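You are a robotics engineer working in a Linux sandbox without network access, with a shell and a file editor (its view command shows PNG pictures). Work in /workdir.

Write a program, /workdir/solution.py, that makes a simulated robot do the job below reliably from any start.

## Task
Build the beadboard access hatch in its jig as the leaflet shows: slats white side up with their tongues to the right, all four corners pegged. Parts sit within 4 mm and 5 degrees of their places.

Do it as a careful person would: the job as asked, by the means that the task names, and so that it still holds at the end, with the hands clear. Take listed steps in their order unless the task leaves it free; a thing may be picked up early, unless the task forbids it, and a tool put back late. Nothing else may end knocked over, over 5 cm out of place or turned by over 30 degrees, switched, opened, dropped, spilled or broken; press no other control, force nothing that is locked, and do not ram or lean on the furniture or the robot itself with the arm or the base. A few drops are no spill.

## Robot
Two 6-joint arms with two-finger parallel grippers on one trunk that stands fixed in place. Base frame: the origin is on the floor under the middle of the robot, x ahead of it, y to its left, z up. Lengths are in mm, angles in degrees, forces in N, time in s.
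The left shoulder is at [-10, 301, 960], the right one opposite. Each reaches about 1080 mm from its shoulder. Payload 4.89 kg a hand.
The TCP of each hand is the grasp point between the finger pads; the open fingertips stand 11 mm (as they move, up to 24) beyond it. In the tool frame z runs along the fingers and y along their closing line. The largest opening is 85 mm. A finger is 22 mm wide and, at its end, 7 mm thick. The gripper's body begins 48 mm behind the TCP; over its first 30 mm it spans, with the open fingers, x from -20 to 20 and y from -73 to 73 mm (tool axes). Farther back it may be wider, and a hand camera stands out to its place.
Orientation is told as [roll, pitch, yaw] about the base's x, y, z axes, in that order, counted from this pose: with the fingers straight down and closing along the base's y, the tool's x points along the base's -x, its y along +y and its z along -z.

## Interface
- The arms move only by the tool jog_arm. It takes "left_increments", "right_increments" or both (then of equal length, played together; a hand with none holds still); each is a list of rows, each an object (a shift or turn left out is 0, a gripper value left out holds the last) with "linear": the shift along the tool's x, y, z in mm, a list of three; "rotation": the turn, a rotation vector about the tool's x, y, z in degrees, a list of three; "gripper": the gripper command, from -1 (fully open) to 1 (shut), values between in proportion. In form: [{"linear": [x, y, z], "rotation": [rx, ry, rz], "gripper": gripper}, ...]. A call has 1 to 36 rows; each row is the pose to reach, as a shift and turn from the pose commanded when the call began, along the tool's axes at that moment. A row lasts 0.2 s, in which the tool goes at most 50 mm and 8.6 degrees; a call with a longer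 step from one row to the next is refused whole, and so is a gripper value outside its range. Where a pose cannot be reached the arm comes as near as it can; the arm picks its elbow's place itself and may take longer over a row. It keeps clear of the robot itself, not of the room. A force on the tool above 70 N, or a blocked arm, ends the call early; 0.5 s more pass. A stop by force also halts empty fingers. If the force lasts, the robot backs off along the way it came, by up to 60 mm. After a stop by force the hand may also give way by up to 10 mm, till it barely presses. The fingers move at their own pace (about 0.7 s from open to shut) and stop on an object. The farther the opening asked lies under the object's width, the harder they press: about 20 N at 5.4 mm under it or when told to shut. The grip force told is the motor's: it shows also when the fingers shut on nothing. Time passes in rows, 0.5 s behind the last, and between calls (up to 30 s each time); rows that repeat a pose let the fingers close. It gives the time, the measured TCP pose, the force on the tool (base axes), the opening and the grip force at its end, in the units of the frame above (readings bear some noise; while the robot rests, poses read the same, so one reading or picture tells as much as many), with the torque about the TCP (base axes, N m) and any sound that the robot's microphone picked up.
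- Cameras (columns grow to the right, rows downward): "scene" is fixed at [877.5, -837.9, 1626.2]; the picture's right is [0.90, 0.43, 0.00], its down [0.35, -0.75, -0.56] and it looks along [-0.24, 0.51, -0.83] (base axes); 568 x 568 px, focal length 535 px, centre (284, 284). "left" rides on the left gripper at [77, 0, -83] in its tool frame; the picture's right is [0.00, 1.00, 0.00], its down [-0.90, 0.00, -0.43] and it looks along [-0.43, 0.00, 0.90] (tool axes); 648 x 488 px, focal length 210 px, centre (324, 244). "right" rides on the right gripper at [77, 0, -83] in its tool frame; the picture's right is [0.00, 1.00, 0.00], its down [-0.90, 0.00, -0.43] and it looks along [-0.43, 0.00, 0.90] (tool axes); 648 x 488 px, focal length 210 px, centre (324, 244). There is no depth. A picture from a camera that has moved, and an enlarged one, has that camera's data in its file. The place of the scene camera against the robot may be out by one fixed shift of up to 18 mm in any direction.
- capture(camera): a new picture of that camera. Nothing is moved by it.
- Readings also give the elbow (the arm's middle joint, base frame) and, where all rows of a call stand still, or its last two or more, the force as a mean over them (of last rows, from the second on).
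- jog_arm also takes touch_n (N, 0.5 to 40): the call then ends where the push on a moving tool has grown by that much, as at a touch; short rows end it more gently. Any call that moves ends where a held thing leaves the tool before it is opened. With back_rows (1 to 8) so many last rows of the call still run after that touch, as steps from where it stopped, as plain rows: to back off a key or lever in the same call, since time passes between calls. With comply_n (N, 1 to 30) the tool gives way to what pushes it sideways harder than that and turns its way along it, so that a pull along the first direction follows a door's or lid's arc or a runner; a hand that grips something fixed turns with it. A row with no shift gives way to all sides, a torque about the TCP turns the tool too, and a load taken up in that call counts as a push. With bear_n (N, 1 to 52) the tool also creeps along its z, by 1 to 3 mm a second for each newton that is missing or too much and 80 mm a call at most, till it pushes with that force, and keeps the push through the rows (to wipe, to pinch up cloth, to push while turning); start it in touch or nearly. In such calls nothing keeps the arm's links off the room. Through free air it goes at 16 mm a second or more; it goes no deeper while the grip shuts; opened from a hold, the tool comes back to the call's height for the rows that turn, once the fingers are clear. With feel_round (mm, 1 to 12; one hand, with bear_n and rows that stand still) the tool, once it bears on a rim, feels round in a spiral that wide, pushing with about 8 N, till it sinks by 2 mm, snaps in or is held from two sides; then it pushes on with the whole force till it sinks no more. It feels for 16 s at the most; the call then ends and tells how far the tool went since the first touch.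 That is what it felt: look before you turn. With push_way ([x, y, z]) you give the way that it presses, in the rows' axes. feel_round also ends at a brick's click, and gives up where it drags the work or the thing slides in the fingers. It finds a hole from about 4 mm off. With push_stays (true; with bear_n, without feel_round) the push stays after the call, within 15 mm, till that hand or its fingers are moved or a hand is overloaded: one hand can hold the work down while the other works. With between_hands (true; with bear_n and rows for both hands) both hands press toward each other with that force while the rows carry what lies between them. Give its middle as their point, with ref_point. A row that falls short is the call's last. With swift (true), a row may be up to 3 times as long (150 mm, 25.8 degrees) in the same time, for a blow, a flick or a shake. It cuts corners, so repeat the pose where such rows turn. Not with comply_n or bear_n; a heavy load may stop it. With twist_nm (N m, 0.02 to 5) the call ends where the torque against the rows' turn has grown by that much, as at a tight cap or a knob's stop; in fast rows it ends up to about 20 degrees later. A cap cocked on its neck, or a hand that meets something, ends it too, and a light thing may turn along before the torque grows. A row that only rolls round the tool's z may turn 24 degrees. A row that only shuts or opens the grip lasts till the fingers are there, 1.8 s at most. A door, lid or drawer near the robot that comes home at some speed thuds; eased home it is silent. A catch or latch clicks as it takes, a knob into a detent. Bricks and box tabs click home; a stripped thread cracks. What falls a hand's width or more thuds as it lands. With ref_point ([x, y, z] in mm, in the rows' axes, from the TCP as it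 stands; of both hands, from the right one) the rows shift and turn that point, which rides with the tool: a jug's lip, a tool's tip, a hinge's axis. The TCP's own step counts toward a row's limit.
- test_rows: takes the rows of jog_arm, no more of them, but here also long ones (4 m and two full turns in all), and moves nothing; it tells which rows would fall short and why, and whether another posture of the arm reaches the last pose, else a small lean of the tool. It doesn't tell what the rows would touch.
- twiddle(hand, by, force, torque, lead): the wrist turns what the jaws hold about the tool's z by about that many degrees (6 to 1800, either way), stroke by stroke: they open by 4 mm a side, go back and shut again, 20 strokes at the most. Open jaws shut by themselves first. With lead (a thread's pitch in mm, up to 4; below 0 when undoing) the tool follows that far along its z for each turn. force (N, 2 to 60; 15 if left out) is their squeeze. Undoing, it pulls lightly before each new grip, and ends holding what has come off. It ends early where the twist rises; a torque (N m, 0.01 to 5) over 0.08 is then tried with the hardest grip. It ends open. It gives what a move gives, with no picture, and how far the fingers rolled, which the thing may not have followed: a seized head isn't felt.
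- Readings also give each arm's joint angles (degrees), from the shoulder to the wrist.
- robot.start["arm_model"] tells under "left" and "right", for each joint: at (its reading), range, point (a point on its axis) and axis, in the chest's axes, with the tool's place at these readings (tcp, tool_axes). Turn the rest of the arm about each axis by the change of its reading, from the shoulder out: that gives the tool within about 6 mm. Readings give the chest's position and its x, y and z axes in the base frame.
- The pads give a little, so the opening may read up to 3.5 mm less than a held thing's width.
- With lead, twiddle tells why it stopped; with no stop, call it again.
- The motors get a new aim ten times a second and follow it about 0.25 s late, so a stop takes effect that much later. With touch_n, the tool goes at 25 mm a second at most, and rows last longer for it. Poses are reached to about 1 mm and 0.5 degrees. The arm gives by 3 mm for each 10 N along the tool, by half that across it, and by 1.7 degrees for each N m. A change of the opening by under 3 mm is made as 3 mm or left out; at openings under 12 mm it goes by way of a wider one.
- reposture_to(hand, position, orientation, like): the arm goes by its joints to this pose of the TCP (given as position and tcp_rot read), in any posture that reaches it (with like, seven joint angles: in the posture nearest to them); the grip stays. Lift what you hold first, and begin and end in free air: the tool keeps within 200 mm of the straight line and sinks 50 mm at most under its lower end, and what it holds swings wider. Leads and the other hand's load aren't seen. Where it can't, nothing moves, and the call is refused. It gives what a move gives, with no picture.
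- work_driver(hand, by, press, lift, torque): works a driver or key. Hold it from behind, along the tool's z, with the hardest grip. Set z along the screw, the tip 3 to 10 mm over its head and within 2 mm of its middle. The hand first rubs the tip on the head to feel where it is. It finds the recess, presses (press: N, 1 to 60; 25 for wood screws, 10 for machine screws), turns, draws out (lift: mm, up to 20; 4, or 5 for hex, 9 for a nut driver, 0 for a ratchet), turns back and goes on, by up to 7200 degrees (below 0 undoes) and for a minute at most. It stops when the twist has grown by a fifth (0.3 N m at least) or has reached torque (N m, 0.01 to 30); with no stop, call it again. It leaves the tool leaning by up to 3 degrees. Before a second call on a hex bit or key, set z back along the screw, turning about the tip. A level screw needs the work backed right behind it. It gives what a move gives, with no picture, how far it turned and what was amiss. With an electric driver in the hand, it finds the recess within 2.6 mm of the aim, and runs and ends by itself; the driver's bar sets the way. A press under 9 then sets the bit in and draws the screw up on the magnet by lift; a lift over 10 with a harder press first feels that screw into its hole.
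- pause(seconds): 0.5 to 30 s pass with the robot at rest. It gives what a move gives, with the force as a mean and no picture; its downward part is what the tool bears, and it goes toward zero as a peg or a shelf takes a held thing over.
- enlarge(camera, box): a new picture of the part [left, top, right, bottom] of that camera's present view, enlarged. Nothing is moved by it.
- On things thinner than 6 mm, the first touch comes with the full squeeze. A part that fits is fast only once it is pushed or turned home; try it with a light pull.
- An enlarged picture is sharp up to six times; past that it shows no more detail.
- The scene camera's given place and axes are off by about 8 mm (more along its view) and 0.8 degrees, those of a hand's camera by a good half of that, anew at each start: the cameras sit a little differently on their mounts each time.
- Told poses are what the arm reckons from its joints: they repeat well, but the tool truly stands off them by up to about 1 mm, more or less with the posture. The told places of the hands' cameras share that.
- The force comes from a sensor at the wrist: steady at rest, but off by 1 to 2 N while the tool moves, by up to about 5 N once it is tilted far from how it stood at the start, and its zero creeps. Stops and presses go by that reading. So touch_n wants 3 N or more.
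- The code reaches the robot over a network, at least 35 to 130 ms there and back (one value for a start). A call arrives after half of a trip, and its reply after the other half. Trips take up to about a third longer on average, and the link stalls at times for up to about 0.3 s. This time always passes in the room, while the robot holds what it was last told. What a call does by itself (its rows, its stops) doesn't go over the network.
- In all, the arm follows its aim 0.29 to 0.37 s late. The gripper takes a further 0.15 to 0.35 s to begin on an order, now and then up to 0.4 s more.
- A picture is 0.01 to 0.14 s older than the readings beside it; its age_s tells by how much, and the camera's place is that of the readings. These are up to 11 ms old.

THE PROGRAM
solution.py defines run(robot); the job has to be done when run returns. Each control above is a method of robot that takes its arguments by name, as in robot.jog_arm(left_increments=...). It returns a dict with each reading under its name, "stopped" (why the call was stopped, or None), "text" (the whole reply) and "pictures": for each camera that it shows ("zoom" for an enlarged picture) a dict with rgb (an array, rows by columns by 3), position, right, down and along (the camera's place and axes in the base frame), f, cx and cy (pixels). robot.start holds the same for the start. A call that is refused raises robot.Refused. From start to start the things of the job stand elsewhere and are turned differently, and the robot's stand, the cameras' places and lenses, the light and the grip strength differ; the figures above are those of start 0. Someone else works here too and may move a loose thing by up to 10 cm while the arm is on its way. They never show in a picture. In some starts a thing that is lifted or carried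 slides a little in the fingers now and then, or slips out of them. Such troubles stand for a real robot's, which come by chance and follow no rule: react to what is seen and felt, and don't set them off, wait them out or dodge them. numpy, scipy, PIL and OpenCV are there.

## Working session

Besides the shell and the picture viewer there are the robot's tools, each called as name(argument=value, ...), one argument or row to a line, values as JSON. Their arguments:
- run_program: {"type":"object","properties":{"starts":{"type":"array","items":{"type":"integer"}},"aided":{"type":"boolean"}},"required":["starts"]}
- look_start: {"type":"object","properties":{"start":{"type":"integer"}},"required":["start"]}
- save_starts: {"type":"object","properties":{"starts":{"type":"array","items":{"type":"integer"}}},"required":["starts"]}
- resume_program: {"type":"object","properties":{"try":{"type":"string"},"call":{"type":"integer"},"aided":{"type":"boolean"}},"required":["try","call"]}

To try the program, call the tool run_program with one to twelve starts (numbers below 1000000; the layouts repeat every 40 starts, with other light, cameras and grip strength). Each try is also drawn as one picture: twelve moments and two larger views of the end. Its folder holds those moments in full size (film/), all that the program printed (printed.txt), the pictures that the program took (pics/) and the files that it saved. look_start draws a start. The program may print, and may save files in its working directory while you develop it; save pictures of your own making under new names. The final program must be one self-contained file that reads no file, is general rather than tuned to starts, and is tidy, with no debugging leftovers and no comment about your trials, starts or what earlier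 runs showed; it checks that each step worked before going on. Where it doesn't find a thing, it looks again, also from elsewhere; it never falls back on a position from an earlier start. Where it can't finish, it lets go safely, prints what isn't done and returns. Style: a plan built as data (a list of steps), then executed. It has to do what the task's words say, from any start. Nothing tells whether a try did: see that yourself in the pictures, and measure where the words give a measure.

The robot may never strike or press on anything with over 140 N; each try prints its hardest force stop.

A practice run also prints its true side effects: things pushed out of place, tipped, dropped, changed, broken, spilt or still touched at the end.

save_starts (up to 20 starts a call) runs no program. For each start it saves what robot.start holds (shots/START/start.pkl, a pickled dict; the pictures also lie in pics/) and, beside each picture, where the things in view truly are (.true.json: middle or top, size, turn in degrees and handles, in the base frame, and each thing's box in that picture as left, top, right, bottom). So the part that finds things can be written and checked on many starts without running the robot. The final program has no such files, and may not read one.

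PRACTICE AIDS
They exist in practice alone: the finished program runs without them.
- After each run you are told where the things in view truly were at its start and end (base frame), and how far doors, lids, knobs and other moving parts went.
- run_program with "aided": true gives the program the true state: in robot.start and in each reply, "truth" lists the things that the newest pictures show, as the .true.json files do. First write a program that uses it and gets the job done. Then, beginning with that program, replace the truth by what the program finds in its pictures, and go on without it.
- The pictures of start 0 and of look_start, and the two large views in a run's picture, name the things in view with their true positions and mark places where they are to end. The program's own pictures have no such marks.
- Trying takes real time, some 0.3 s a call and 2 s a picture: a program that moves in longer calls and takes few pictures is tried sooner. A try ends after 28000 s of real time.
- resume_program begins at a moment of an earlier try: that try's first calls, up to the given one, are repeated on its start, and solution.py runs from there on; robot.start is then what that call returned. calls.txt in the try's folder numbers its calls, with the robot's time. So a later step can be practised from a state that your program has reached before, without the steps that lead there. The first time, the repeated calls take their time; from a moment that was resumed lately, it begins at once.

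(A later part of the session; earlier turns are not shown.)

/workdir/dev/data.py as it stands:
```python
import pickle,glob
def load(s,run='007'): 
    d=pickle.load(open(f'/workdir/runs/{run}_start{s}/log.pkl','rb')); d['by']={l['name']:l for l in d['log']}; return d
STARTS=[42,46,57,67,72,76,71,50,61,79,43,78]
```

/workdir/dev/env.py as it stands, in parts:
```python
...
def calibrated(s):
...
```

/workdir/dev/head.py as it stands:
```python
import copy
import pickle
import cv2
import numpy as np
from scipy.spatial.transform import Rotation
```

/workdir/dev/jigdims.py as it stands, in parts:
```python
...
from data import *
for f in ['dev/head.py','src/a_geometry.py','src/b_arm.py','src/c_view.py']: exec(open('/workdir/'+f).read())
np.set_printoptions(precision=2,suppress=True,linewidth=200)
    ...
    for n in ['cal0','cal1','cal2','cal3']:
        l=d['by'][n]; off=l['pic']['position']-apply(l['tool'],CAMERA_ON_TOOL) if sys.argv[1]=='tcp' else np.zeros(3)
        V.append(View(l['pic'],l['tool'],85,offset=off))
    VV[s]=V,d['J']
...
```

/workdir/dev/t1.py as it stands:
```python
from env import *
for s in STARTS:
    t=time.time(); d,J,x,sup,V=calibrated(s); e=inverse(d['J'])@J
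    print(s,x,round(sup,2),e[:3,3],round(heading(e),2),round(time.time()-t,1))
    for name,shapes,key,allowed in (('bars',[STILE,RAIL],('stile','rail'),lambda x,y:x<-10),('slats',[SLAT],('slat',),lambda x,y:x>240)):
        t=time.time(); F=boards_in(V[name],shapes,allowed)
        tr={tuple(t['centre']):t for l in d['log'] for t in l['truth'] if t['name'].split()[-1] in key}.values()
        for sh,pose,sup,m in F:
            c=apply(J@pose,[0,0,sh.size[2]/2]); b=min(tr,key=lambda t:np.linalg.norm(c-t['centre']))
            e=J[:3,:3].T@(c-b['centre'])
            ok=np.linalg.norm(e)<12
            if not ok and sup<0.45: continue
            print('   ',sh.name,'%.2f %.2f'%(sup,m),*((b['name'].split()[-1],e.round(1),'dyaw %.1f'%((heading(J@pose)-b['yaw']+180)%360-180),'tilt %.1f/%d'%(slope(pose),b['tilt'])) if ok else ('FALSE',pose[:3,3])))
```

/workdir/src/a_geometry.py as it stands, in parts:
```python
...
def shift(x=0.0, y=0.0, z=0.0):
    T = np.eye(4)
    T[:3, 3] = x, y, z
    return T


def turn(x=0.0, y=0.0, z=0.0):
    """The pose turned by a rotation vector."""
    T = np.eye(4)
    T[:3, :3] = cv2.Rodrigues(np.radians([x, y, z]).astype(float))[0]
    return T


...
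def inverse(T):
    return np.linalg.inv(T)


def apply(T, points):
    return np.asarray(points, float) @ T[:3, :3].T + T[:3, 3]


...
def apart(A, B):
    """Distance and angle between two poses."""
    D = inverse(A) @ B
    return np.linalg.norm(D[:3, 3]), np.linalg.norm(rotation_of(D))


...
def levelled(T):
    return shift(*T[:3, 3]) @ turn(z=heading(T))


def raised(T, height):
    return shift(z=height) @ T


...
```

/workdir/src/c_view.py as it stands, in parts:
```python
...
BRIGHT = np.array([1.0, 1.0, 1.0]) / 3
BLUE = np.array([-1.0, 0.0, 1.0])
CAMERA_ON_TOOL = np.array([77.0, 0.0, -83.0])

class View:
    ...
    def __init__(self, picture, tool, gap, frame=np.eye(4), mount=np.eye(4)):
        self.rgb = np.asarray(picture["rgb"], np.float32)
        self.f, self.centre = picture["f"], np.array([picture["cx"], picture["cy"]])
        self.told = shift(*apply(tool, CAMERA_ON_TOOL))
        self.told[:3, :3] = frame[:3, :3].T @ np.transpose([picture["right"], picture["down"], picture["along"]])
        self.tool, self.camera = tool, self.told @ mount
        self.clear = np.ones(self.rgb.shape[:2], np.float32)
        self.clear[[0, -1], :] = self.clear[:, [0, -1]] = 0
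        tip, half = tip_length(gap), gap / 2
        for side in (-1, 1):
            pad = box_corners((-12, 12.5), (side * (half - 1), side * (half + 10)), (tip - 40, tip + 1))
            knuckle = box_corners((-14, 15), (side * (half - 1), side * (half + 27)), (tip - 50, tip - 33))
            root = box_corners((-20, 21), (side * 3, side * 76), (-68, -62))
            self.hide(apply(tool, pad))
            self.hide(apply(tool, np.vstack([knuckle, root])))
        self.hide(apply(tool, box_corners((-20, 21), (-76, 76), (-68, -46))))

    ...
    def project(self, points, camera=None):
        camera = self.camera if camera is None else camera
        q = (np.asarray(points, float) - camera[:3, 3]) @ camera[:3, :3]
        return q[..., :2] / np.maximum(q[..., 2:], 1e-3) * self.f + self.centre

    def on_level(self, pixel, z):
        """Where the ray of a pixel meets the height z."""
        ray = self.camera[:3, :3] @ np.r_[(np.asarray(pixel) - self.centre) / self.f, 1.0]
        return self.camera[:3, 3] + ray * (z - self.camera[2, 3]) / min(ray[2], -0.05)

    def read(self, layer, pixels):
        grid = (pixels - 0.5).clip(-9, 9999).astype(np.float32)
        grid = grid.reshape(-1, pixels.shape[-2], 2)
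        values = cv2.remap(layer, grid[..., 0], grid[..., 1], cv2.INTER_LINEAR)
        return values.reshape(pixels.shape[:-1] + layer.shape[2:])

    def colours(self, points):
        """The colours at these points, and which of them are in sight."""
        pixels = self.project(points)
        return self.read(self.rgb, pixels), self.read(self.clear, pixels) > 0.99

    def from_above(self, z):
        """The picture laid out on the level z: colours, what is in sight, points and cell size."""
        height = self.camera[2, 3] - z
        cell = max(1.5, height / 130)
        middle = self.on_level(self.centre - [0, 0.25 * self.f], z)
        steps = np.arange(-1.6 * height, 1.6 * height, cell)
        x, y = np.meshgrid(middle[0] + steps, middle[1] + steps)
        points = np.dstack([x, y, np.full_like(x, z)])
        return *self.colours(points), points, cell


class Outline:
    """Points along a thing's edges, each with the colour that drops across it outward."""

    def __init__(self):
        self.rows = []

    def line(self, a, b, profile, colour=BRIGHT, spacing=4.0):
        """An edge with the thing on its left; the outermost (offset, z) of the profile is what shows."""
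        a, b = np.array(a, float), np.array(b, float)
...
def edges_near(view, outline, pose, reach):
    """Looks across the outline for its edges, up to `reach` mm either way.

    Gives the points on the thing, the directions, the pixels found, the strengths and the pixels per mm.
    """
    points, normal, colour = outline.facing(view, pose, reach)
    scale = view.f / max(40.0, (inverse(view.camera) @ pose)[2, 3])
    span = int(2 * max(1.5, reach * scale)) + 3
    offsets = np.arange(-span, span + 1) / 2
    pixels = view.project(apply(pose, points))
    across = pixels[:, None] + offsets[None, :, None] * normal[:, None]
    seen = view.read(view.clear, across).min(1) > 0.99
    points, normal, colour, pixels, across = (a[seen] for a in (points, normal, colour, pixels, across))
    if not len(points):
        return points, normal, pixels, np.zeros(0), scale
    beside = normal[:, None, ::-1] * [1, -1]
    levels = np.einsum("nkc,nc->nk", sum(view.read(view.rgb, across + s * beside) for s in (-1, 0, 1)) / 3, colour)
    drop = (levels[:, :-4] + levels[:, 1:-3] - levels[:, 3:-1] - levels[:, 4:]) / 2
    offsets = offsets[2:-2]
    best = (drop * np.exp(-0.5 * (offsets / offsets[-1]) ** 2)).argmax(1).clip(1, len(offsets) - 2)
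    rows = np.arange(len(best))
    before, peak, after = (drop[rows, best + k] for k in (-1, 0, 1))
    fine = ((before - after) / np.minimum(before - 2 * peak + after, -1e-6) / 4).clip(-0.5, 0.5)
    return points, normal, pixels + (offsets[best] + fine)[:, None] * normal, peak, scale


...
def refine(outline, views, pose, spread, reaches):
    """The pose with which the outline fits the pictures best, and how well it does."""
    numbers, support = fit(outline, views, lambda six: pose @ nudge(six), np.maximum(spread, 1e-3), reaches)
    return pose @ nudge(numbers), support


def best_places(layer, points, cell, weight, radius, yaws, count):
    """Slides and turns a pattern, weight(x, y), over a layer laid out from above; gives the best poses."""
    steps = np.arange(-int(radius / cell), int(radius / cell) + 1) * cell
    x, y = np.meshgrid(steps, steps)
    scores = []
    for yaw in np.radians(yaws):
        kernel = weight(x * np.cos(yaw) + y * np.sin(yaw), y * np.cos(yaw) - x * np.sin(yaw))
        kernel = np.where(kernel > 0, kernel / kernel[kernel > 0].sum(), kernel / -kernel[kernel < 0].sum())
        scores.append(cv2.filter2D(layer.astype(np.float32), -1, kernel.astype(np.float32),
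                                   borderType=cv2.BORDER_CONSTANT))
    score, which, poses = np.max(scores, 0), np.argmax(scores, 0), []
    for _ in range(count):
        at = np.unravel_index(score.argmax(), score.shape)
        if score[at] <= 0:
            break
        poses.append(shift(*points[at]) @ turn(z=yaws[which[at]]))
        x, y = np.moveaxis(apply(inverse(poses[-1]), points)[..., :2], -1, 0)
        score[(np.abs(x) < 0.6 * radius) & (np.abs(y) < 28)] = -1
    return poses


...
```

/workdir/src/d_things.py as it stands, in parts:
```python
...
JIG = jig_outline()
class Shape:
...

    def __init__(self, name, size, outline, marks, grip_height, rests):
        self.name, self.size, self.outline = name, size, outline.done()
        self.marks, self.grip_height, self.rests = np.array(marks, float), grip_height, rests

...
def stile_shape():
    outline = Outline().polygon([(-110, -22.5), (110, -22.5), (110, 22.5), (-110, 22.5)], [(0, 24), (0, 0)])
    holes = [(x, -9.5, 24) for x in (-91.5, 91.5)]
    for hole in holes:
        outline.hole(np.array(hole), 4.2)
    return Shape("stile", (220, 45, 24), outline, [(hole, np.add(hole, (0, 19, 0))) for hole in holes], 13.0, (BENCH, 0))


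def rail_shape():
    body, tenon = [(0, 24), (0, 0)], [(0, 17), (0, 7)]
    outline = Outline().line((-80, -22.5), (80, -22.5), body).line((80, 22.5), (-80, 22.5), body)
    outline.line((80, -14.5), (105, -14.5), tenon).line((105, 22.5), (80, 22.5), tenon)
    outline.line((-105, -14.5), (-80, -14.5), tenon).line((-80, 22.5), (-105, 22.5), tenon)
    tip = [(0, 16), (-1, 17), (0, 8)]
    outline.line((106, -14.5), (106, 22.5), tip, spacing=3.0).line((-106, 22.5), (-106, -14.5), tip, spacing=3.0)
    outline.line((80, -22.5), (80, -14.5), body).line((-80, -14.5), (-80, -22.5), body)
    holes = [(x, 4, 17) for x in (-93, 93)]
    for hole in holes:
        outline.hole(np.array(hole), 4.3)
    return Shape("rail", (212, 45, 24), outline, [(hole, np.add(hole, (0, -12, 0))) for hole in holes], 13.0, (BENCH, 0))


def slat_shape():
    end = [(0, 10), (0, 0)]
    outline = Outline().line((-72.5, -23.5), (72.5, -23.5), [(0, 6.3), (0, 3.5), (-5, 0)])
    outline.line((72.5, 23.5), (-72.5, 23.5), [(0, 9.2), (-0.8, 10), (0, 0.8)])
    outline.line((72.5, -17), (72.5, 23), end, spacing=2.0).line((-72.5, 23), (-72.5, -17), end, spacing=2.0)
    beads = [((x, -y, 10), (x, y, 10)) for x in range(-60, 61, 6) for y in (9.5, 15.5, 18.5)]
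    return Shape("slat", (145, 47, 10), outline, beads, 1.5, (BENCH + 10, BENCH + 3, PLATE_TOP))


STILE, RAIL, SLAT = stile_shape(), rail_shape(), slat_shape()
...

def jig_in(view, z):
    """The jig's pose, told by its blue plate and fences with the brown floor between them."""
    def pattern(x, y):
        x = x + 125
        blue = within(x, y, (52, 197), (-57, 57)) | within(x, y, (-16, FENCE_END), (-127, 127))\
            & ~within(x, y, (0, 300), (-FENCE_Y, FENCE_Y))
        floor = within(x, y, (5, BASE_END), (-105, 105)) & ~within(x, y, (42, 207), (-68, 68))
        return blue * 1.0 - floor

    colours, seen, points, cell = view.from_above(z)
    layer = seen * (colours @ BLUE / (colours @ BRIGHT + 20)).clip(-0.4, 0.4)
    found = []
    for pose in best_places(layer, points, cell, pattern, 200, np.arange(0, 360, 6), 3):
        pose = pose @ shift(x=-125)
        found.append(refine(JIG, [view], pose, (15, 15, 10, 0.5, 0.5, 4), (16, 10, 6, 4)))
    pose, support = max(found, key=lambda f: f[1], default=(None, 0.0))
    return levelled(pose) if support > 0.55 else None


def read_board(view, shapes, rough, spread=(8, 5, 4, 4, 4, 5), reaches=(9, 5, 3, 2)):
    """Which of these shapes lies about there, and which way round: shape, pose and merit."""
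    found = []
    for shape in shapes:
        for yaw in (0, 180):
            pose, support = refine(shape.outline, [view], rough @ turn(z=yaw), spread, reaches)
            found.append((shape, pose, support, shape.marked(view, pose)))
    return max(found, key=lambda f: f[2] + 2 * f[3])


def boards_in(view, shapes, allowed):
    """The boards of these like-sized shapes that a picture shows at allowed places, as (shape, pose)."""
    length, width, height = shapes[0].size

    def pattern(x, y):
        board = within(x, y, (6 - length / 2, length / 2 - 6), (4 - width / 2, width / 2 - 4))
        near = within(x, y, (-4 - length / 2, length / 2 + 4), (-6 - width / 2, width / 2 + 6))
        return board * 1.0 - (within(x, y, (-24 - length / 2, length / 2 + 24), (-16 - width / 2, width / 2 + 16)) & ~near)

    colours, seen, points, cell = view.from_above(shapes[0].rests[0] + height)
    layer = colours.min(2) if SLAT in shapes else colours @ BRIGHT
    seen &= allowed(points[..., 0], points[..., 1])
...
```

View /tmp/m.png

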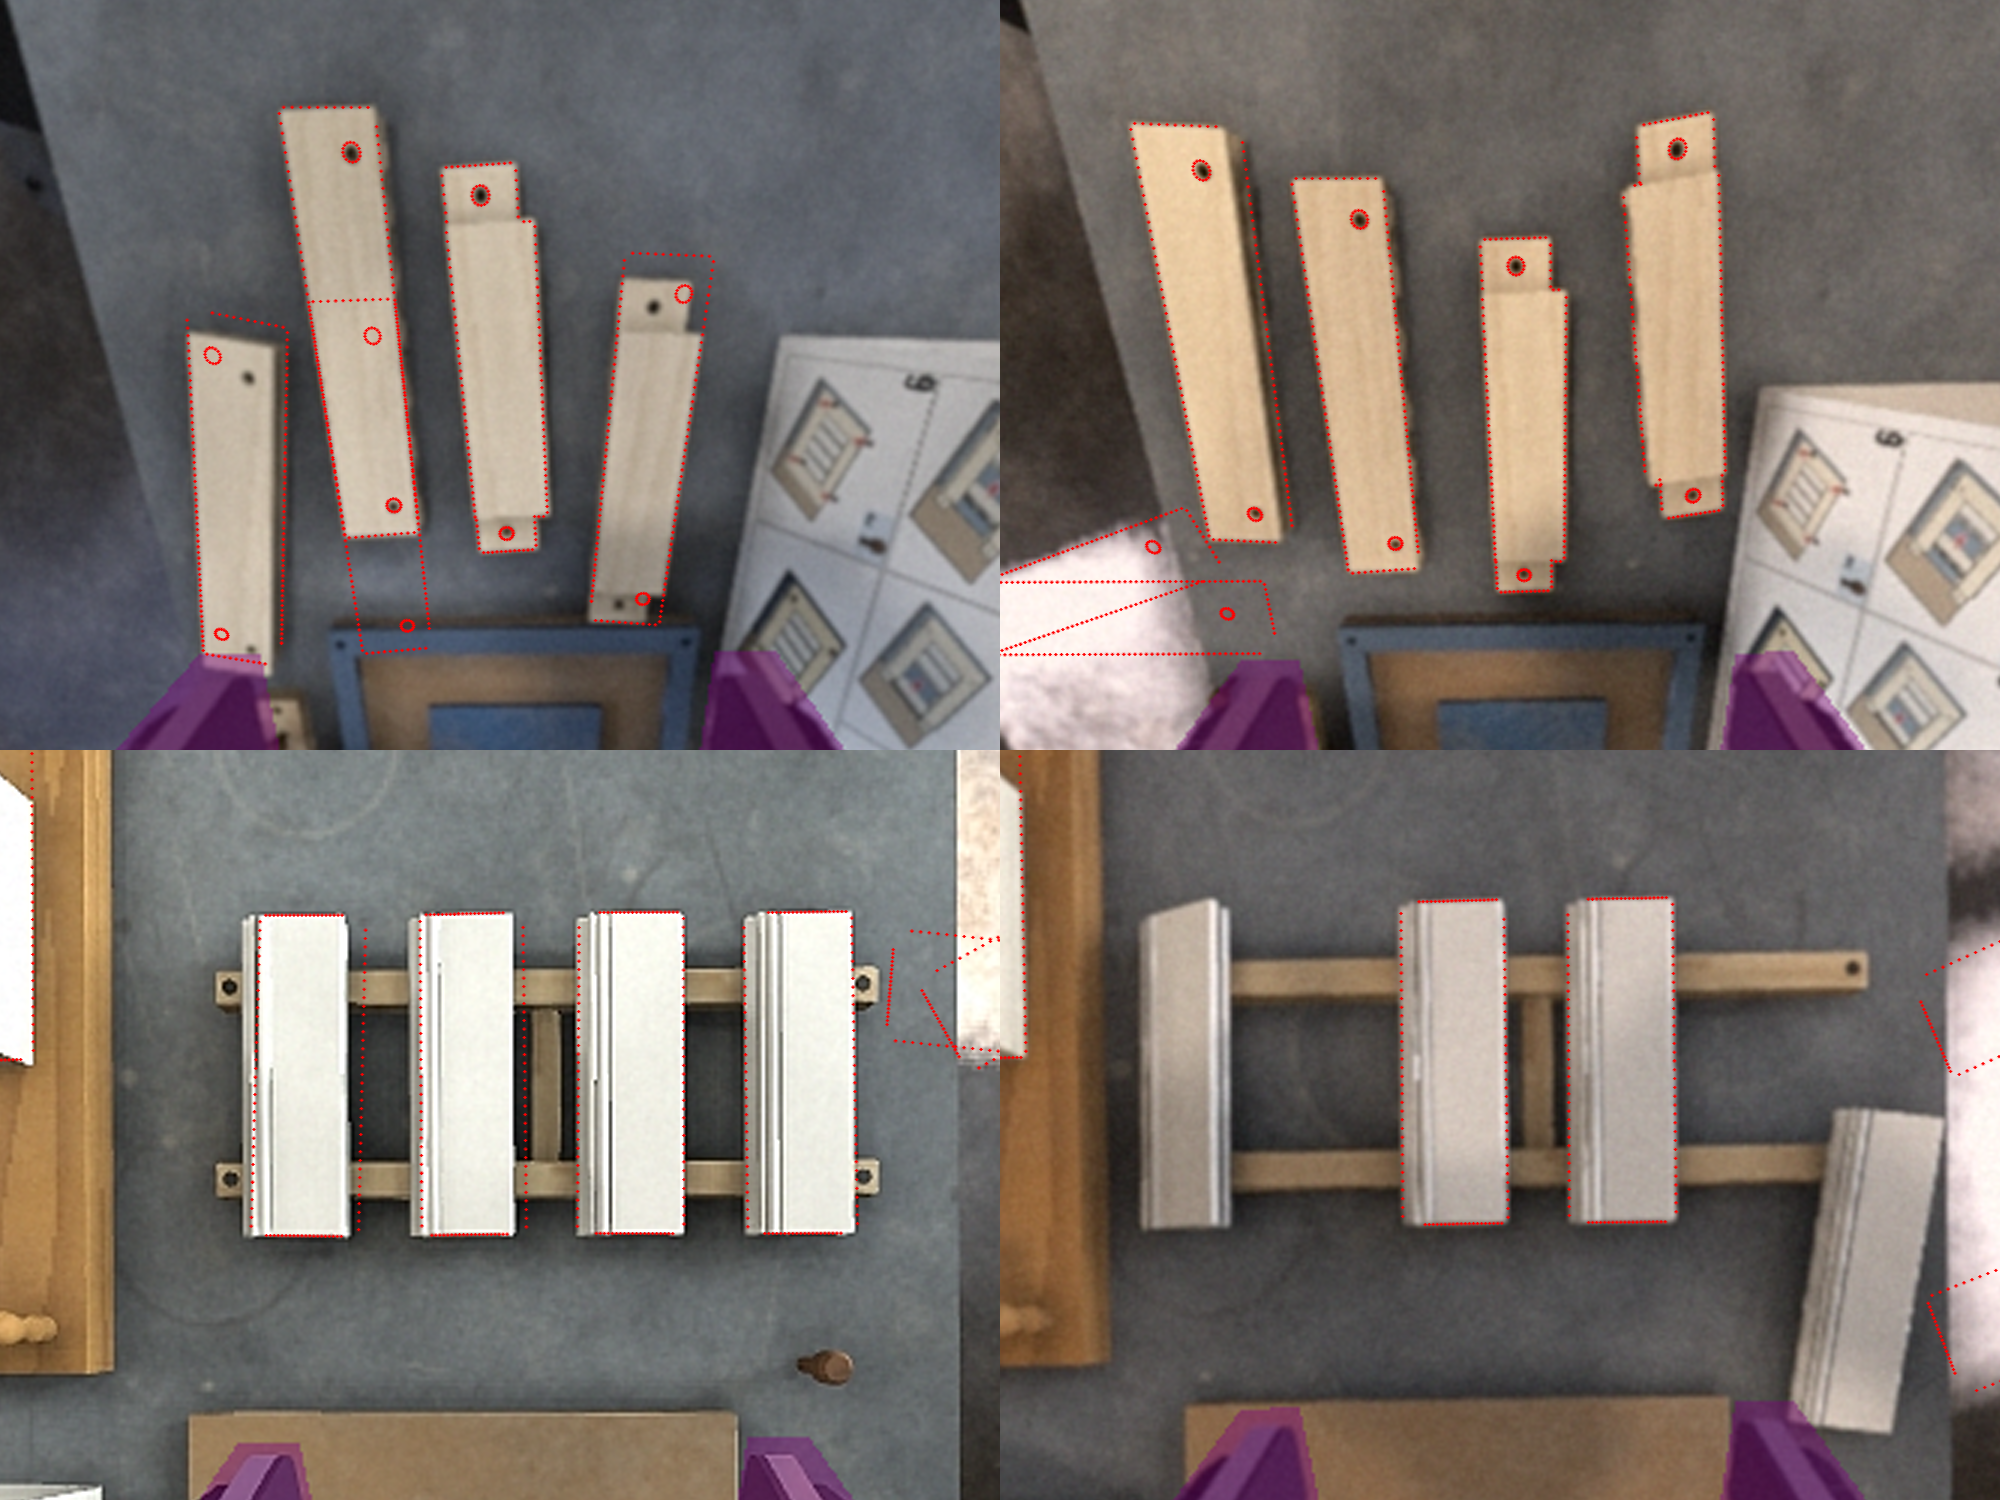

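```bash
cd /workdir && python3 - <<'E'
import re
p='src/c_view.py'; s=open(p).read()
a=s.index('    def from_above'); b=s.index('class Outline')
s=s[:a].rstrip()+'\n\n\n'+s[b:]
a=s.index('def best_places')
s=s[:a]+'''def best_places(view, layer, z, pattern, yaws, allowed, apart_by, count):
    """Slides and turns a pattern over one layer of a picture, laid out on the level z; gives the best poses.

    The pattern makes a score from `mean(xs, ys)`, the layer's mean over a rectangle in the thing's frame.
    """
    height = view.camera[2, 3] - z
    cell, middle = max(1.5, height / 130), view.on_level(view.centre - [0, 0.25 * view.f], z)
    steps = np.arange(-1.5 * height, 1.5 * height, cell)
    grid = np.dstack([*np.meshgrid(steps, steps), np.zeros((len(steps),) * 2)])
    layer = np.dstack([layer * view.clear, view.clear]).astype(np.float32)
    peaks = []
    for yaw in yaws:
        points = apply(shift(*middle) @ turn(z=yaw), grid)
        flat = view.read(layer, view.project(points))

        def mean(xs, ys):
            size = [max(1, round((b - a) / cell)) for a, b in (xs, ys)]
            moved = np.float32([[1, 0, -np.mean(xs) / cell], [0, 1, -np.mean(ys) / cell]])
            sums = cv2.warpAffine(cv2.blur(flat, size), moved, flat.shape[1::-1])
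            return np.where(sums[..., 1] > 0.25, sums[..., 0] / (sums[..., 1] + 1e-6), np.nan)

        score = np.nan_to_num(pattern(mean)) * allowed(points[..., 0], points[..., 1])
        score = score.astype(np.float32)
        tops = (score > 0) & (score == cv2.dilate(score, np.ones((11, 11))))
        peaks += [(value, yaw, point) for value, point in zip(score[tops], points[tops])]
    poses = []
    for _, yaw, point in sorted(peaks, key=lambda peak: -peak[0])[:40 * len(yaws)]:
        if len(poses) < count and not any((np.abs(apply(inverse(T), point)[:2]) < apart_by).all() for T in poses):
            poses.append(shift(*point) @ turn(z=yaw))
    return poses


def anywhere(x, y):
    return np.ones(np.shape(x), bool)


def within(x, y, xs, ys):
    return (x > xs[0]) & (x < xs[1]) & (y > ys[0]) & (y < ys[1])
'''
s=s.replace('''    span = int(2 * max(1.5, reach * scale)) + 3
''','''    span = int(2 * max(1.5, reach * scale))
    width = max(2, span // 2)
    span += width + 1
''')
s=s.replace('''    drop = (levels[:, :-4] + levels[:, 1:-3] - levels[:, 3:-1] - levels[:, 4:]) / 2
    offsets = offsets[2:-2]
''','''    kernel = np.sign(np.arange(width, -width - 1, -1)) / width
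    drop = np.lib.stride_tricks.sliding_window_view(levels, len(kernel), axis=1) @ kernel
    offsets = offsets[width:-width]
''')
open(p,'w').write(s)
p='src/d_things.py'; s=open(p).read()
s=s.replace("(-110, 22.5)], [(0, 24), (0, 0)])","(-110, 22.5)], [(0, 24)])").replace("body, tenon = [(0, 24), (0, 0)], [(0, 17), (0, 7)]","body, tenon = [(0, 24)], [(0, 17)]").replace("tip = [(0, 16), (-1, 17), (0, 8)]","tip = [(0, 16), (-1, 17)]")
s=s.replace("end = [(0, 10), (0, 0)]","end = [(0, 10)]").replace("[(0, 6.3), (0, 3.5), (-5, 0)]","[(0, 6.3), (-5.8, 10)]").replace("[(0, 9.2), (-0.8, 10), (0, 0.8)]","[(0, 9.2), (-0.8, 10)]")
a=s.index('def jig_in')
s=s[:a]+'''def jig_in(view, z):
    """The jig's pose, told by its blue plate and fences with the brown floor between them."""
    def pattern(mean):
        blue = [mean((-70, 70), (-55, 55)), mean((-140, -126), (-120, 120)),
                mean((-125, 70), (-126, -111)), mean((-125, 70), (111, 126))]
        floor = [mean((-118, -85), (-100, 100)), mean((-110, 70), (-104, -70)),
                 mean((-110, 70), (70, 104)), mean((90, 160), (-120, 120))]
        return np.mean(blue, 0) + np.min(blue, 0) - np.mean(floor, 0) - np.max(floor, 0)

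    layer = (view.rgb @ BLUE / (view.rgb @ BRIGHT + 20)).clip(-0.4, 0.4)
    found = [refine(JIG, [view], pose @ shift(x=-125), (15, 15, 10, 0.5, 0.5, 4), (16, 10, 6, 4))
             for pose in best_places(view, layer, z, pattern, range(0, 360, 6), anywhere, (60, 60), 3)]
    pose, support = max(found, key=lambda f: f[1], default=(None, 0.0))
    return levelled(pose) if support > 0.55 else None


def read_board(view, shapes, rough, spread=(8, 5, 3, 3, 3, 5), reaches=(9, 5, 3, 2)):
    """Which of these shapes lies about there, and which way round: shape, pose and merit."""
    found = []
    for shape in shapes:
        for yaw in (0, 180):
            pose, support = refine(shape.outline, [view], rough @ turn(z=yaw), spread, reaches)
            found.append((shape, pose, support, shape.marked(view, pose)))
    return max(found, key=lambda f: f[2] + 2 * f[3])


def boards_in(view, shapes, allowed):
    """The boards of these like-sized shapes that a picture shows at allowed places, as (shape, pose)."""
    half, side, height = np.multiply(shapes[0].size, (0.5, 0.5, 1))

    def pattern(mean):
        inner = (5 - side, side - 5)
        board = np.min([mean((a * half, b * half), inner) for a, b in ((-0.95, -0.5), (-0.5, 0.5), (0.5, 0.95))], 0)
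        sides = [mean((-half, half), ys) for ys in ((-side - 11, -side - 2), (side + 2, side + 11))]
        ends = [mean(xs, inner) for xs in ((-half - 16, -half - 2), (half + 2, half + 16))]
        return board - (2 * np.max(sides, 0) + np.sum(sides, 0) + 2 * np.fmax(*ends)) / 6

    layer = view.rgb.min(2) if SLAT in shapes else view.rgb @ BRIGHT
    found = []
    for rough in best_places(view, layer, shapes[0].rests[0] + height, pattern, range(0, 180, 4), allowed, (half, 28), 7):
        shape, pose, support, marked = read_board(view, shapes, raised(rough, -height))
        fresh = all(apart(pose, other)[0] > 25 for _, other, _, _ in found)
        if support > 0.0 and fresh:
            found.append((shape, pose, support, marked))
    return found
'''
open(p,'w').write(s)
p='dev/t1.py'; s=open(p).read()
s=s.replace("            print('   ',sh.name","            if ok and sup>0.8 and np.abs(e).max()<3.5 and m>0.12 and sh.name==b['name'].split()[-1]: n+=1; continue\n            print('   ',sh.name").replace("        for sh,pose,sup,m in F:","        n=0\n        for sh,pose,sup,m in F:")+"        print('  ',name,'good',n,round(time.time()-t,1))\n"
open(p,'w').write(s)
E
cd dev && python3 t1.py
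```

```text
42 [ 0.97  3.65  6.63 -0.81  1.6   3.11 -5.9  -0.07 -0.09  0.83] 0.95 [ 2.04 -1.17 -0.39] -0.09 1.3
    rail 0.74 0.75 rail [ 0.1 -0.3  0.2] dyaw -179.5 tilt 1.6/0
   bars good 3 1.0
    slat 0.58 0.01 FALSE [532.38 218.56  -1.23]
    slat 1.00 0.12 slat [-1.7  0.1  2.3] dyaw 89.6 tilt 1.4/0
    slat 0.88 0.25 slat [-1.6 -6.2  2.1] dyaw 90.4 tilt 7.9/19
   slats good 2 0.9
46 [ 0.42  5.31  0.1  -0.35  4.4   1.    0.34 -0.22 -0.19  0.31] 0.97 [ 2.44 -1.29  1.05] -0.06 1.3
    stile 0.86 0.73 stile [-0.1  0.2  3.9] dyaw 89.4 tilt 2.6/0
   bars good 3 0.9
    slat 0.61 0.05 FALSE [532.45 218.71  -0.83]
    slat 1.00 0.17 slat [-2.2 -0.3  3.7] dyaw 90.0 tilt 1.7/0
   slats good 3 0.8
57 [ 1.12  4.55 -3.18 -0.11  1.3  -0.51  3.65 -0.37 -0.02  0.15] 0.94 [ 2.92 -1.01  1.37] -0.23 1.3
    rail 0.62 0.84 rail [1.4 0.3 1.5] dyaw 179.9 tilt 0.2/0
   bars good 3 1.0
    slat 0.59 0.04 FALSE [530.71 219.48  -0.6 ]
    slat 1.00 0.30 slat [-1.2 -0.9  4. ] dyaw 89.7 tilt 1.6/0
    slat 1.00 0.29 slat [-1.  -1.3  3.9] dyaw 89.9 tilt 1.5/0
    slat 0.76 0.03 slat [ 0.6 -4.9  0.6] dyaw 89.5 tilt 1.0/0
    slat 0.71 -0.00 FALSE [251.23 270.9   -2.37]
   slats good 1 0.9
67 [ 4.75  2.01 -7.32 -0.18 -4.65  1.4   8.01  0.28  0.31  0.31] 0.91 [ 1.22 -0.63  1.67] -0.05 1.3
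   bars good 4 0.9
    slat 0.60 0.05 FALSE [533.47 219.88  -0.62]
    slat 1.00 0.28 slat [-2.2  0.7  4.4] dyaw 89.6 tilt 2.1/0
    slat 1.00 0.14 slat [-2.4  0.4  4.5] dyaw 90.2 tilt 1.5/0
    slat 0.99 0.11 slat [-2.  -1.   2.9] dyaw 90.1 tilt 1.3/0
   slats good 1 1.0
72 [ 5.73  5.38  0.97 -0.21  1.42  1.59  1.28 -0.79 -0.33  0.09] 0.98 [ 2.55 -0.73  0.84] -0.25 1.4
   bars good 4 1.0
    slat 0.60 0.05 FALSE [531.43 221.02  -1.16]
   slats good 4 0.8
76 [ 2.64  5.14 -1.01 -0.42 -0.2   1.11  1.65 -0.24  0.1   0.49] 0.93 [ 1.86 -0.11  0.28] -0.24 1.2
   bars good 4 1.0
    slat 0.59 0.02 FALSE [532.92 220.17  -1.08]
    slat 0.51 0.01 FALSE [ 598.66 -319.54   -2.46]
   slats good 4 0.9
71 [-2.1   3.77  2.6  -0.6   2.25  1.36 -3.27 -0.04  0.03  0.67] 0.99 [ 2.84 -1.22  0.11] -0.52 1.2
    stile 0.65 0.02 FALSE [-124.29 -180.1   -11.44]
    stile 0.63 0.04 rail [-7.9 -1.7  1.2] dyaw 179.5 tilt 0.5/0
    stile 0.54 0.03 FALSE [-172.05  102.37  -11.81]
   bars good 1 0.9
    slat 0.61 0.12 FALSE [534.48 221.68  -1.71]
   slats good 4 0.8
50 [-0.08  9.17  0.73 -0.35  6.9   4.36 -0.78 -0.01 -0.1   0.33] 0.85 [ 1.89 -0.97  1.67] 0.07 1.2
    stile 0.92 0.56 stile [-1.5  1.8  3.5] dyaw 89.4 tilt 3.5/0
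    rail 0.77 0.70 rail [ 0.3 -0.3  3.4] dyaw -180.0 tilt 1.6/0
    stile 0.58 0.03 rail [-10.7  -0.2   4.5] dyaw -179.5 tilt 2.3/0
   bars good 1 1.0
    slat 0.61 0.01 FALSE [530.44 218.35  -0.55]
    slat 0.93 0.11 slat [-1.9 -0.8  3.9] dyaw 90.1 tilt 1.5/0
    slat 0.85 0.14 slat [-1.6 -0.3  3.6] dyaw 90.2 tilt 0.7/0
    slat 0.79 0.12 slat [-1.8 -2.5  3.6] dyaw 90.2 tilt 3.3/0
    slat 1.00 0.27 slat [-1.8  1.9  3.6] dyaw 89.6 tilt 2.3/0
    slat 0.65 0.15 FALSE [ 593.05 -386.89   -3.47]
   slats good 0 0.9
61 [ -0.59   8.11 -13.63  -0.47   4.24  -0.72  14.32   0.14  -0.06   0.52] 0.97 [2.78 0.41 0.07] -0.9 1.4
    rail 0.57 0.75 rail [1.2 0.1 0.5] dyaw 178.8 tilt 0.4/0
   bars good 3 1.0
    slat 0.75 0.14 slat [ 3.  -6.3  5. ] dyaw 91.3 tilt 3.2/7
   slats good 3 0.9
79 [ 1.33  0.49  3.7  -0.03 -0.7   1.33 -4.   -0.11 -0.    0.08] 0.91 [ 1.9  -1.57  1.33] -0.02 1.2
    stile 0.87 0.63 stile [-0.2  0.4  4.2] dyaw 89.7 tilt 3.7/0
    rail 0.63 0.69 rail [-0.2  0.3  2. ] dyaw 180.0 tilt 0.7/0
    rail 0.76 0.64 rail [ 0.4 -0.3  2.2] dyaw -180.0 tilt 2.3/0
   bars good 1 1.0
    slat 0.60 0.12 FALSE [533.87 218.13  -1.42]
    slat 0.90 0.19 slat [-0.6 -2.3  4.8] dyaw 91.8 tilt 3.1/7
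    slat 0.88 0.21 slat [-2.3 -0.5  3.6] dyaw 89.7 tilt 1.2/0
   slats good 2 1.0
43 [ 6.03 -2.67  3.46  0.26 -3.86  4.05 -3.61  0.   -0.29 -0.45] 0.97 [ 2.57 -1.62  1.11] -0.1 1.4
   bars good 4 1.0
    slat 0.59 0.05 FALSE [531.67 218.36  -1.23]
   slats good 4 0.8
78 [-1.52 -0.8  -0.54 -0.74  0.9  -2.13 -2.33  0.07 -0.34  0.66] 0.99 [ 2.79 -0.66 -0.64] -0.45 1.3
   bars good 4 0.9
    slat 0.59 0.00 FALSE [531.45 220.49  -1.61]
   slats good 4 0.9
```

```bash
cd /workdir/dev && cat > t3.py <<'E'
from env import *
data={s:calibrated(s) for s in STARTS}
for g in (1,1.6,2.2,3):
    out=[]
    for s,(d,J,x,sup,V) in data.items():
        v=copy.copy(V['slats']); v.rgb=((v.rgb/255)**g*255).astype(np.float32)
        tr={tuple(t['centre']):t for l in d['log'] for t in l['truth'] if 'slat' in t['name'] and t['tilt']==0}.values()
        E=[]
        for t in tr:
            T=inverse(J)@shift(*t['centre'])@turn(z=t['yaw']+90)@shift(z=-5)
            p,sup=refine(SLAT.outline,[v],T,(8,5,10,.5,.5,3),(4,3,2,1.5)); E.append([*(p-T)[:3,3],sup])
        out.append(np.median(E,0))
    out=np.array(out); print(g,'z',out[:,2].round(1),'x',out[:,0].mean().round(1),'y',out[:,1].mean().round(1),'sup',out[:,3].mean().round(2))
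E
python3 t3.py
```

```text
1 z [ 0.2  1.6  1.6  1.6  1.1  0.4  0.5  2.2  0.8  2.3  0.4 -1.7] x -0.8 y -1.0 sup 0.88
1.6 z [-0.5  0.9  1.   1.1  0.5 -0.1  0.3  1.5  0.   1.5  0.4 -1.8] x -0.5 y -0.9 sup 0.94
2.2 z [-1.2  0.2  0.4  0.7 -0.  -0.5  0.1  0.8 -0.7  0.5  0.2 -1.9] x -0.2 y -0.9 sup 0.96
3 z [-2.3 -0.5 -0.3  0.2 -0.6 -0.9 -0.2  0.2 -1.4 -0.6 -0.2 -2. ] x 0.0 y -0.9 sup 0.93
```

```bash
cd /workdir && python3 - <<'E'
p='src/c_view.py'; s=open(p).read()
s=s.replace('''        self.f, self.centre =''','''        self.light = self.rgb ** GAMMA
        self.f, self.centre =''')
s=s.replace('''CAMERA_ON_TOOL =''','''GAMMA = 2.2
CAMERA_ON_TOOL =''')
s=s.replace('''    levels = np.einsum("nkc,nc->nk", sum(view.read(view.rgb, across + s * beside) for s in (-1, 0, 1)) / 3, colour)
''','''    colours = sum(view.read(view.light if reach <= 3 else view.rgb, across + s * beside) for s in (-1, 0, 1)) / 3
    if reach <= 3:  # blur moves no edge in linear light
        colours /= GAMMA * (colours.mean((1, 2), keepdims=True) + 200) ** (1 - 1 / GAMMA)
    levels = np.einsum("nkc,nc->nk", colours, colour)
''')
open(p,'w').write(s)
p='src/d_things.py'; s=open(p).read()
s=s.replace('''        shape, pose, support, marked = read_board(view, shapes, raised(rough, -height))
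        fresh = all(apart(pose, other)[0] > 25 for _, other, _, _ in found)
        if support > 0.0 and fresh:
            found.append((shape, pose, support, marked))
''','''        for along in (0, -14, 14):
            shape, pose, support, marked = read_board(view, shapes, rough @ shift(along, 0, -height))
            if support > 0.55 and marked > shape.least_mark:
                if all(apart(pose, other[1])[0] > 25 for other in found):
                    found.append((shape, pose, support, marked))
                break
''')
s=s.replace("def __init__(self, name, size, outline, marks, grip_height, rests):","def __init__(self, name, size, outline, marks, least_mark, grip_height, rests):").replace("self.marks, self.grip_height, self.rests = np.array(marks, float), grip_height, rests","self.marks, self.least_mark = np.array(marks, float), least_mark\n        self.grip_height, self.rests = grip_height, rests")
s=s.replace("holes], 13.0,","holes], 0.3, 13.0,").replace("beads, 1.5,","beads, 0.05, 1.5,")
open(p,'w').write(s)
p='dev/jigdims.py'; s=open(p).read()
s=s.replace("l=d['by'][n]; off=l['pic']['position']-apply(l['tool'],CAMERA_ON_TOOL) if sys.argv[1]=='tcp' else np.zeros(3)","l=d['by'][n]").replace(",offset=off","")
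open(p,'w').write(s)
E
cd dev && python3 t1.py; python3 jigdims.py | tail -15
```

```text
42 [ 1.06  3.74  6.36 -0.84  1.37  3.14 -6.25 -0.1  -0.06  0.86] 0.94 [ 2.13 -1.08 -0.66] -0.12 1.2
   bars good 4 1.1
    slat 1.00 0.12 slat [-1.  -0.1  1. ] dyaw 89.6 tilt 1.3/0
    slat 0.88 0.26 slat [-1.1 -5.8  1.6] dyaw 90.5 tilt 8.7/19
   slats good 2 0.9
46 [ 0.58  5.23 -0.34 -0.33  4.36  0.93  0.32 -0.22 -0.19  0.3 ] 0.95 [ 2.59 -1.37  0.61] -0.04 1.2
   bars good 4 1.0
    slat 0.60 0.05 FALSE [532.75 219.23  -1.04]
   slats good 4 0.8
57 [ 1.27  4.28 -3.15  0.02  1.3   0.18  3.44 -0.26  0.01 -0.  ] 0.89 [ 3.07 -1.29  1.41] -0.09 1.1
    rail 0.74 0.85 rail [1.2 0.2 1.2] dyaw -179.9 tilt 0.7/0
   bars good 3 1.1
    slat 0.62 0.07 FALSE [539.17 220.39  -1.79]
    slat 1.00 0.29 slat [-0.7 -0.8  3.7] dyaw 89.7 tilt 1.7/0
   slats good 2 0.9
67 [ 4.87  1.88 -7.62 -0.13 -4.45  1.2   7.9   0.24  0.28  0.21] 0.85 [ 1.34 -0.75  1.36] -0.0 1.2
   bars good 4 1.0
    slat 0.62 0.07 FALSE [541.16 221.57  -2.08]
    slat 1.00 0.28 slat [-1.5  0.8  3.5] dyaw 89.7 tilt 2.1/0
    slat 1.00 0.11 slat [-1.5 -0.3  1.8] dyaw 90.3 tilt 1.0/0
   slats good 2 0.8
72 [ 5.79  5.48  0.85 -0.27  1.43  1.65  0.96 -0.82 -0.33  0.15] 0.94 [ 2.62 -0.63  0.72] -0.31 1.2
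   bars good 4 1.1
    slat 0.60 0.05 FALSE [531.54 221.62  -1.2 ]
   slats good 4 0.8
76 [ 2.85  4.98 -1.36 -0.34 -0.16  1.08  1.55 -0.25  0.11  0.38] 0.9 [ 2.07 -0.28 -0.07] -0.17 1.2
   bars good 4 1.0
   slats good 4 0.8
71 [-2.05  4.11  2.37 -0.76  2.54  1.31 -3.33 -0.06 -0.05  0.79] 0.95 [ 2.88 -0.88 -0.12] -0.69 1.1
   bars good 3 1.2
    slat 0.62 0.12 FALSE [534.68 222.9   -1.56]
    slat 0.55 0.08 FALSE [501.61 -47.79  -2.89]
   slats good 4 0.8
50 [ 0.12  8.74  0.28 -0.15  6.73  4.25 -1.1  -0.05 -0.01  0.13] 0.89 [ 2.09 -1.4   1.22] 0.27 1.1
   bars good 4 1.0
    slat 0.97 0.11 slat [-1.3 -0.3  2.8] dyaw 90.3 tilt 1.5/0
    slat 0.90 0.12 slat [-1.5 -1.8  2.2] dyaw 90.6 tilt 2.2/0
   slats good 2 0.8
61 [ -0.6    8.37 -13.9   -0.54   4.13  -0.77  14.24   0.11  -0.04   0.57] 0.92 [ 2.77  0.67 -0.19] -0.97 1.2
    rail 0.78 0.79 rail [ 1.7 -0.5  1. ] dyaw 179.2 tilt 1.4/0
   bars good 3 1.0
    slat 0.81 0.12 slat [ 3.4 -5.8  3. ] dyaw 90.7 tilt 2.2/7
   slats good 3 0.9
79 [ 1.56  0.23  3.06  0.09 -0.64  1.47 -4.14 -0.1   0.01 -0.05] 0.91 [ 2.12 -1.83  0.69] 0.1 1.2
   bars good 4 1.0
    slat 0.60 0.12 FALSE [534.08 218.45  -1.71]
   slats good 4 0.9
43 [ 6.09 -2.7   3.26  0.28 -3.77  4.25 -3.66  0.04 -0.3  -0.51] 0.92 [ 2.63 -1.65  0.91] -0.08 1.2
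   bars good 4 1.1
    slat 0.59 0.05 FALSE [531.63 218.64  -1.06]
   slats good 4 0.8
78 [-1.47 -0.65 -0.8  -0.78  0.87 -2.23 -2.33  0.05 -0.33  0.67] 0.97 [ 2.84 -0.51 -0.89] -0.49 1.2
   bars good 4 1.0
   slats good 4 0.8
[ 44.74 204.1   63.76 110.66 196.36 294.36 128.12 -10.57 184.35 118.97   3.72  10.3 ]
42 [ 2.1  -1.3  -1.01 -0.    1.71  3.19 -6.96 -0.11 -0.09  0.73] 0.82 mad 0.319
46 [ 2.67 -0.95 -0.68 -0.18  4.88  0.39  0.44 -0.3  -0.33  0.41] 0.83 mad 0.249
57 [ 2.97 -1.23  0.68 -0.08  1.78 -0.04  3.26 -0.29 -0.09 -0.03] 0.77 mad 0.223
67 [ 1.24 -0.68  0.5   0.04 -4.07  0.92  7.92  0.2   0.21  0.17] 0.76 mad 0.305
72 [ 2.75 -1.01  0.6  -0.12  1.3   1.9   0.02 -0.79 -0.28 -0.05] 0.78 mad 0.245
76 [ 1.9  -0.33 -0.31 -0.09  0.08  1.37  0.94 -0.22  0.08  0.33] 0.81 mad 0.275
71 [ 3.29 -1.51 -0.3  -0.42  2.4   1.68 -4.49 -0.02  0.02  0.55] 0.8 mad 0.237
50 [ 2.12 -0.97  0.62  0.13  7.03  4.52 -1.52 -0.03 -0.1   0.27] 0.74 mad 0.384
61 [ 2.49  0.46 -0.2  -0.88  3.88 -0.7  13.38  0.1   0.04  0.46] 0.83 mad 0.327
79 [ 2.03 -1.45  0.32 -0.06 -0.41  1.28 -4.82 -0.15 -0.08  0.11] 0.81 mad 0.405
43 [ 2.71 -1.45 -0.38 -0.14 -3.42  3.61 -3.47 -0.05 -0.39 -0.45] 0.79 mad 0.194
78 [ 2.97 -0.93 -1.19 -0.29  1.   -1.83 -3.02  0.11 -0.33  0.51] 0.77 mad 0.189
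[ 44.75 204.33  63.83 110.77 196.54 294.65 128.24 -10.63 184.49 119.08   3.72  10.3 ]
b_end 0.29 0.14 | b_far 0.14 0.18 | b_near 0.09 0.19 | f_far -0.05 0.17 | f_left -1.07 0.38 | f_near -0.17 0.28 | fe_far 0.18 0.2 | fe_near 0.18 0.27 | pl_far 0.04 0.19 | pl_left -1.08 0.3 | pl_near 0.11 0.18 | pl_right -0.85 0.3 | s0 -0.06 0.16 | s0x -0.07 0.5 | s0y -0.12 0.34 | s1 -0.04 0.27 | s1x -0.07 0.33 | s1y 0.12 0.21 | s2 0.04 0.23 | s2x 0.21 0.26 | s2y -0.1 0.23 | s3 0.05 0.1 | s3x 0.07 0.19 | s3y 0.1 0.23 | 
```

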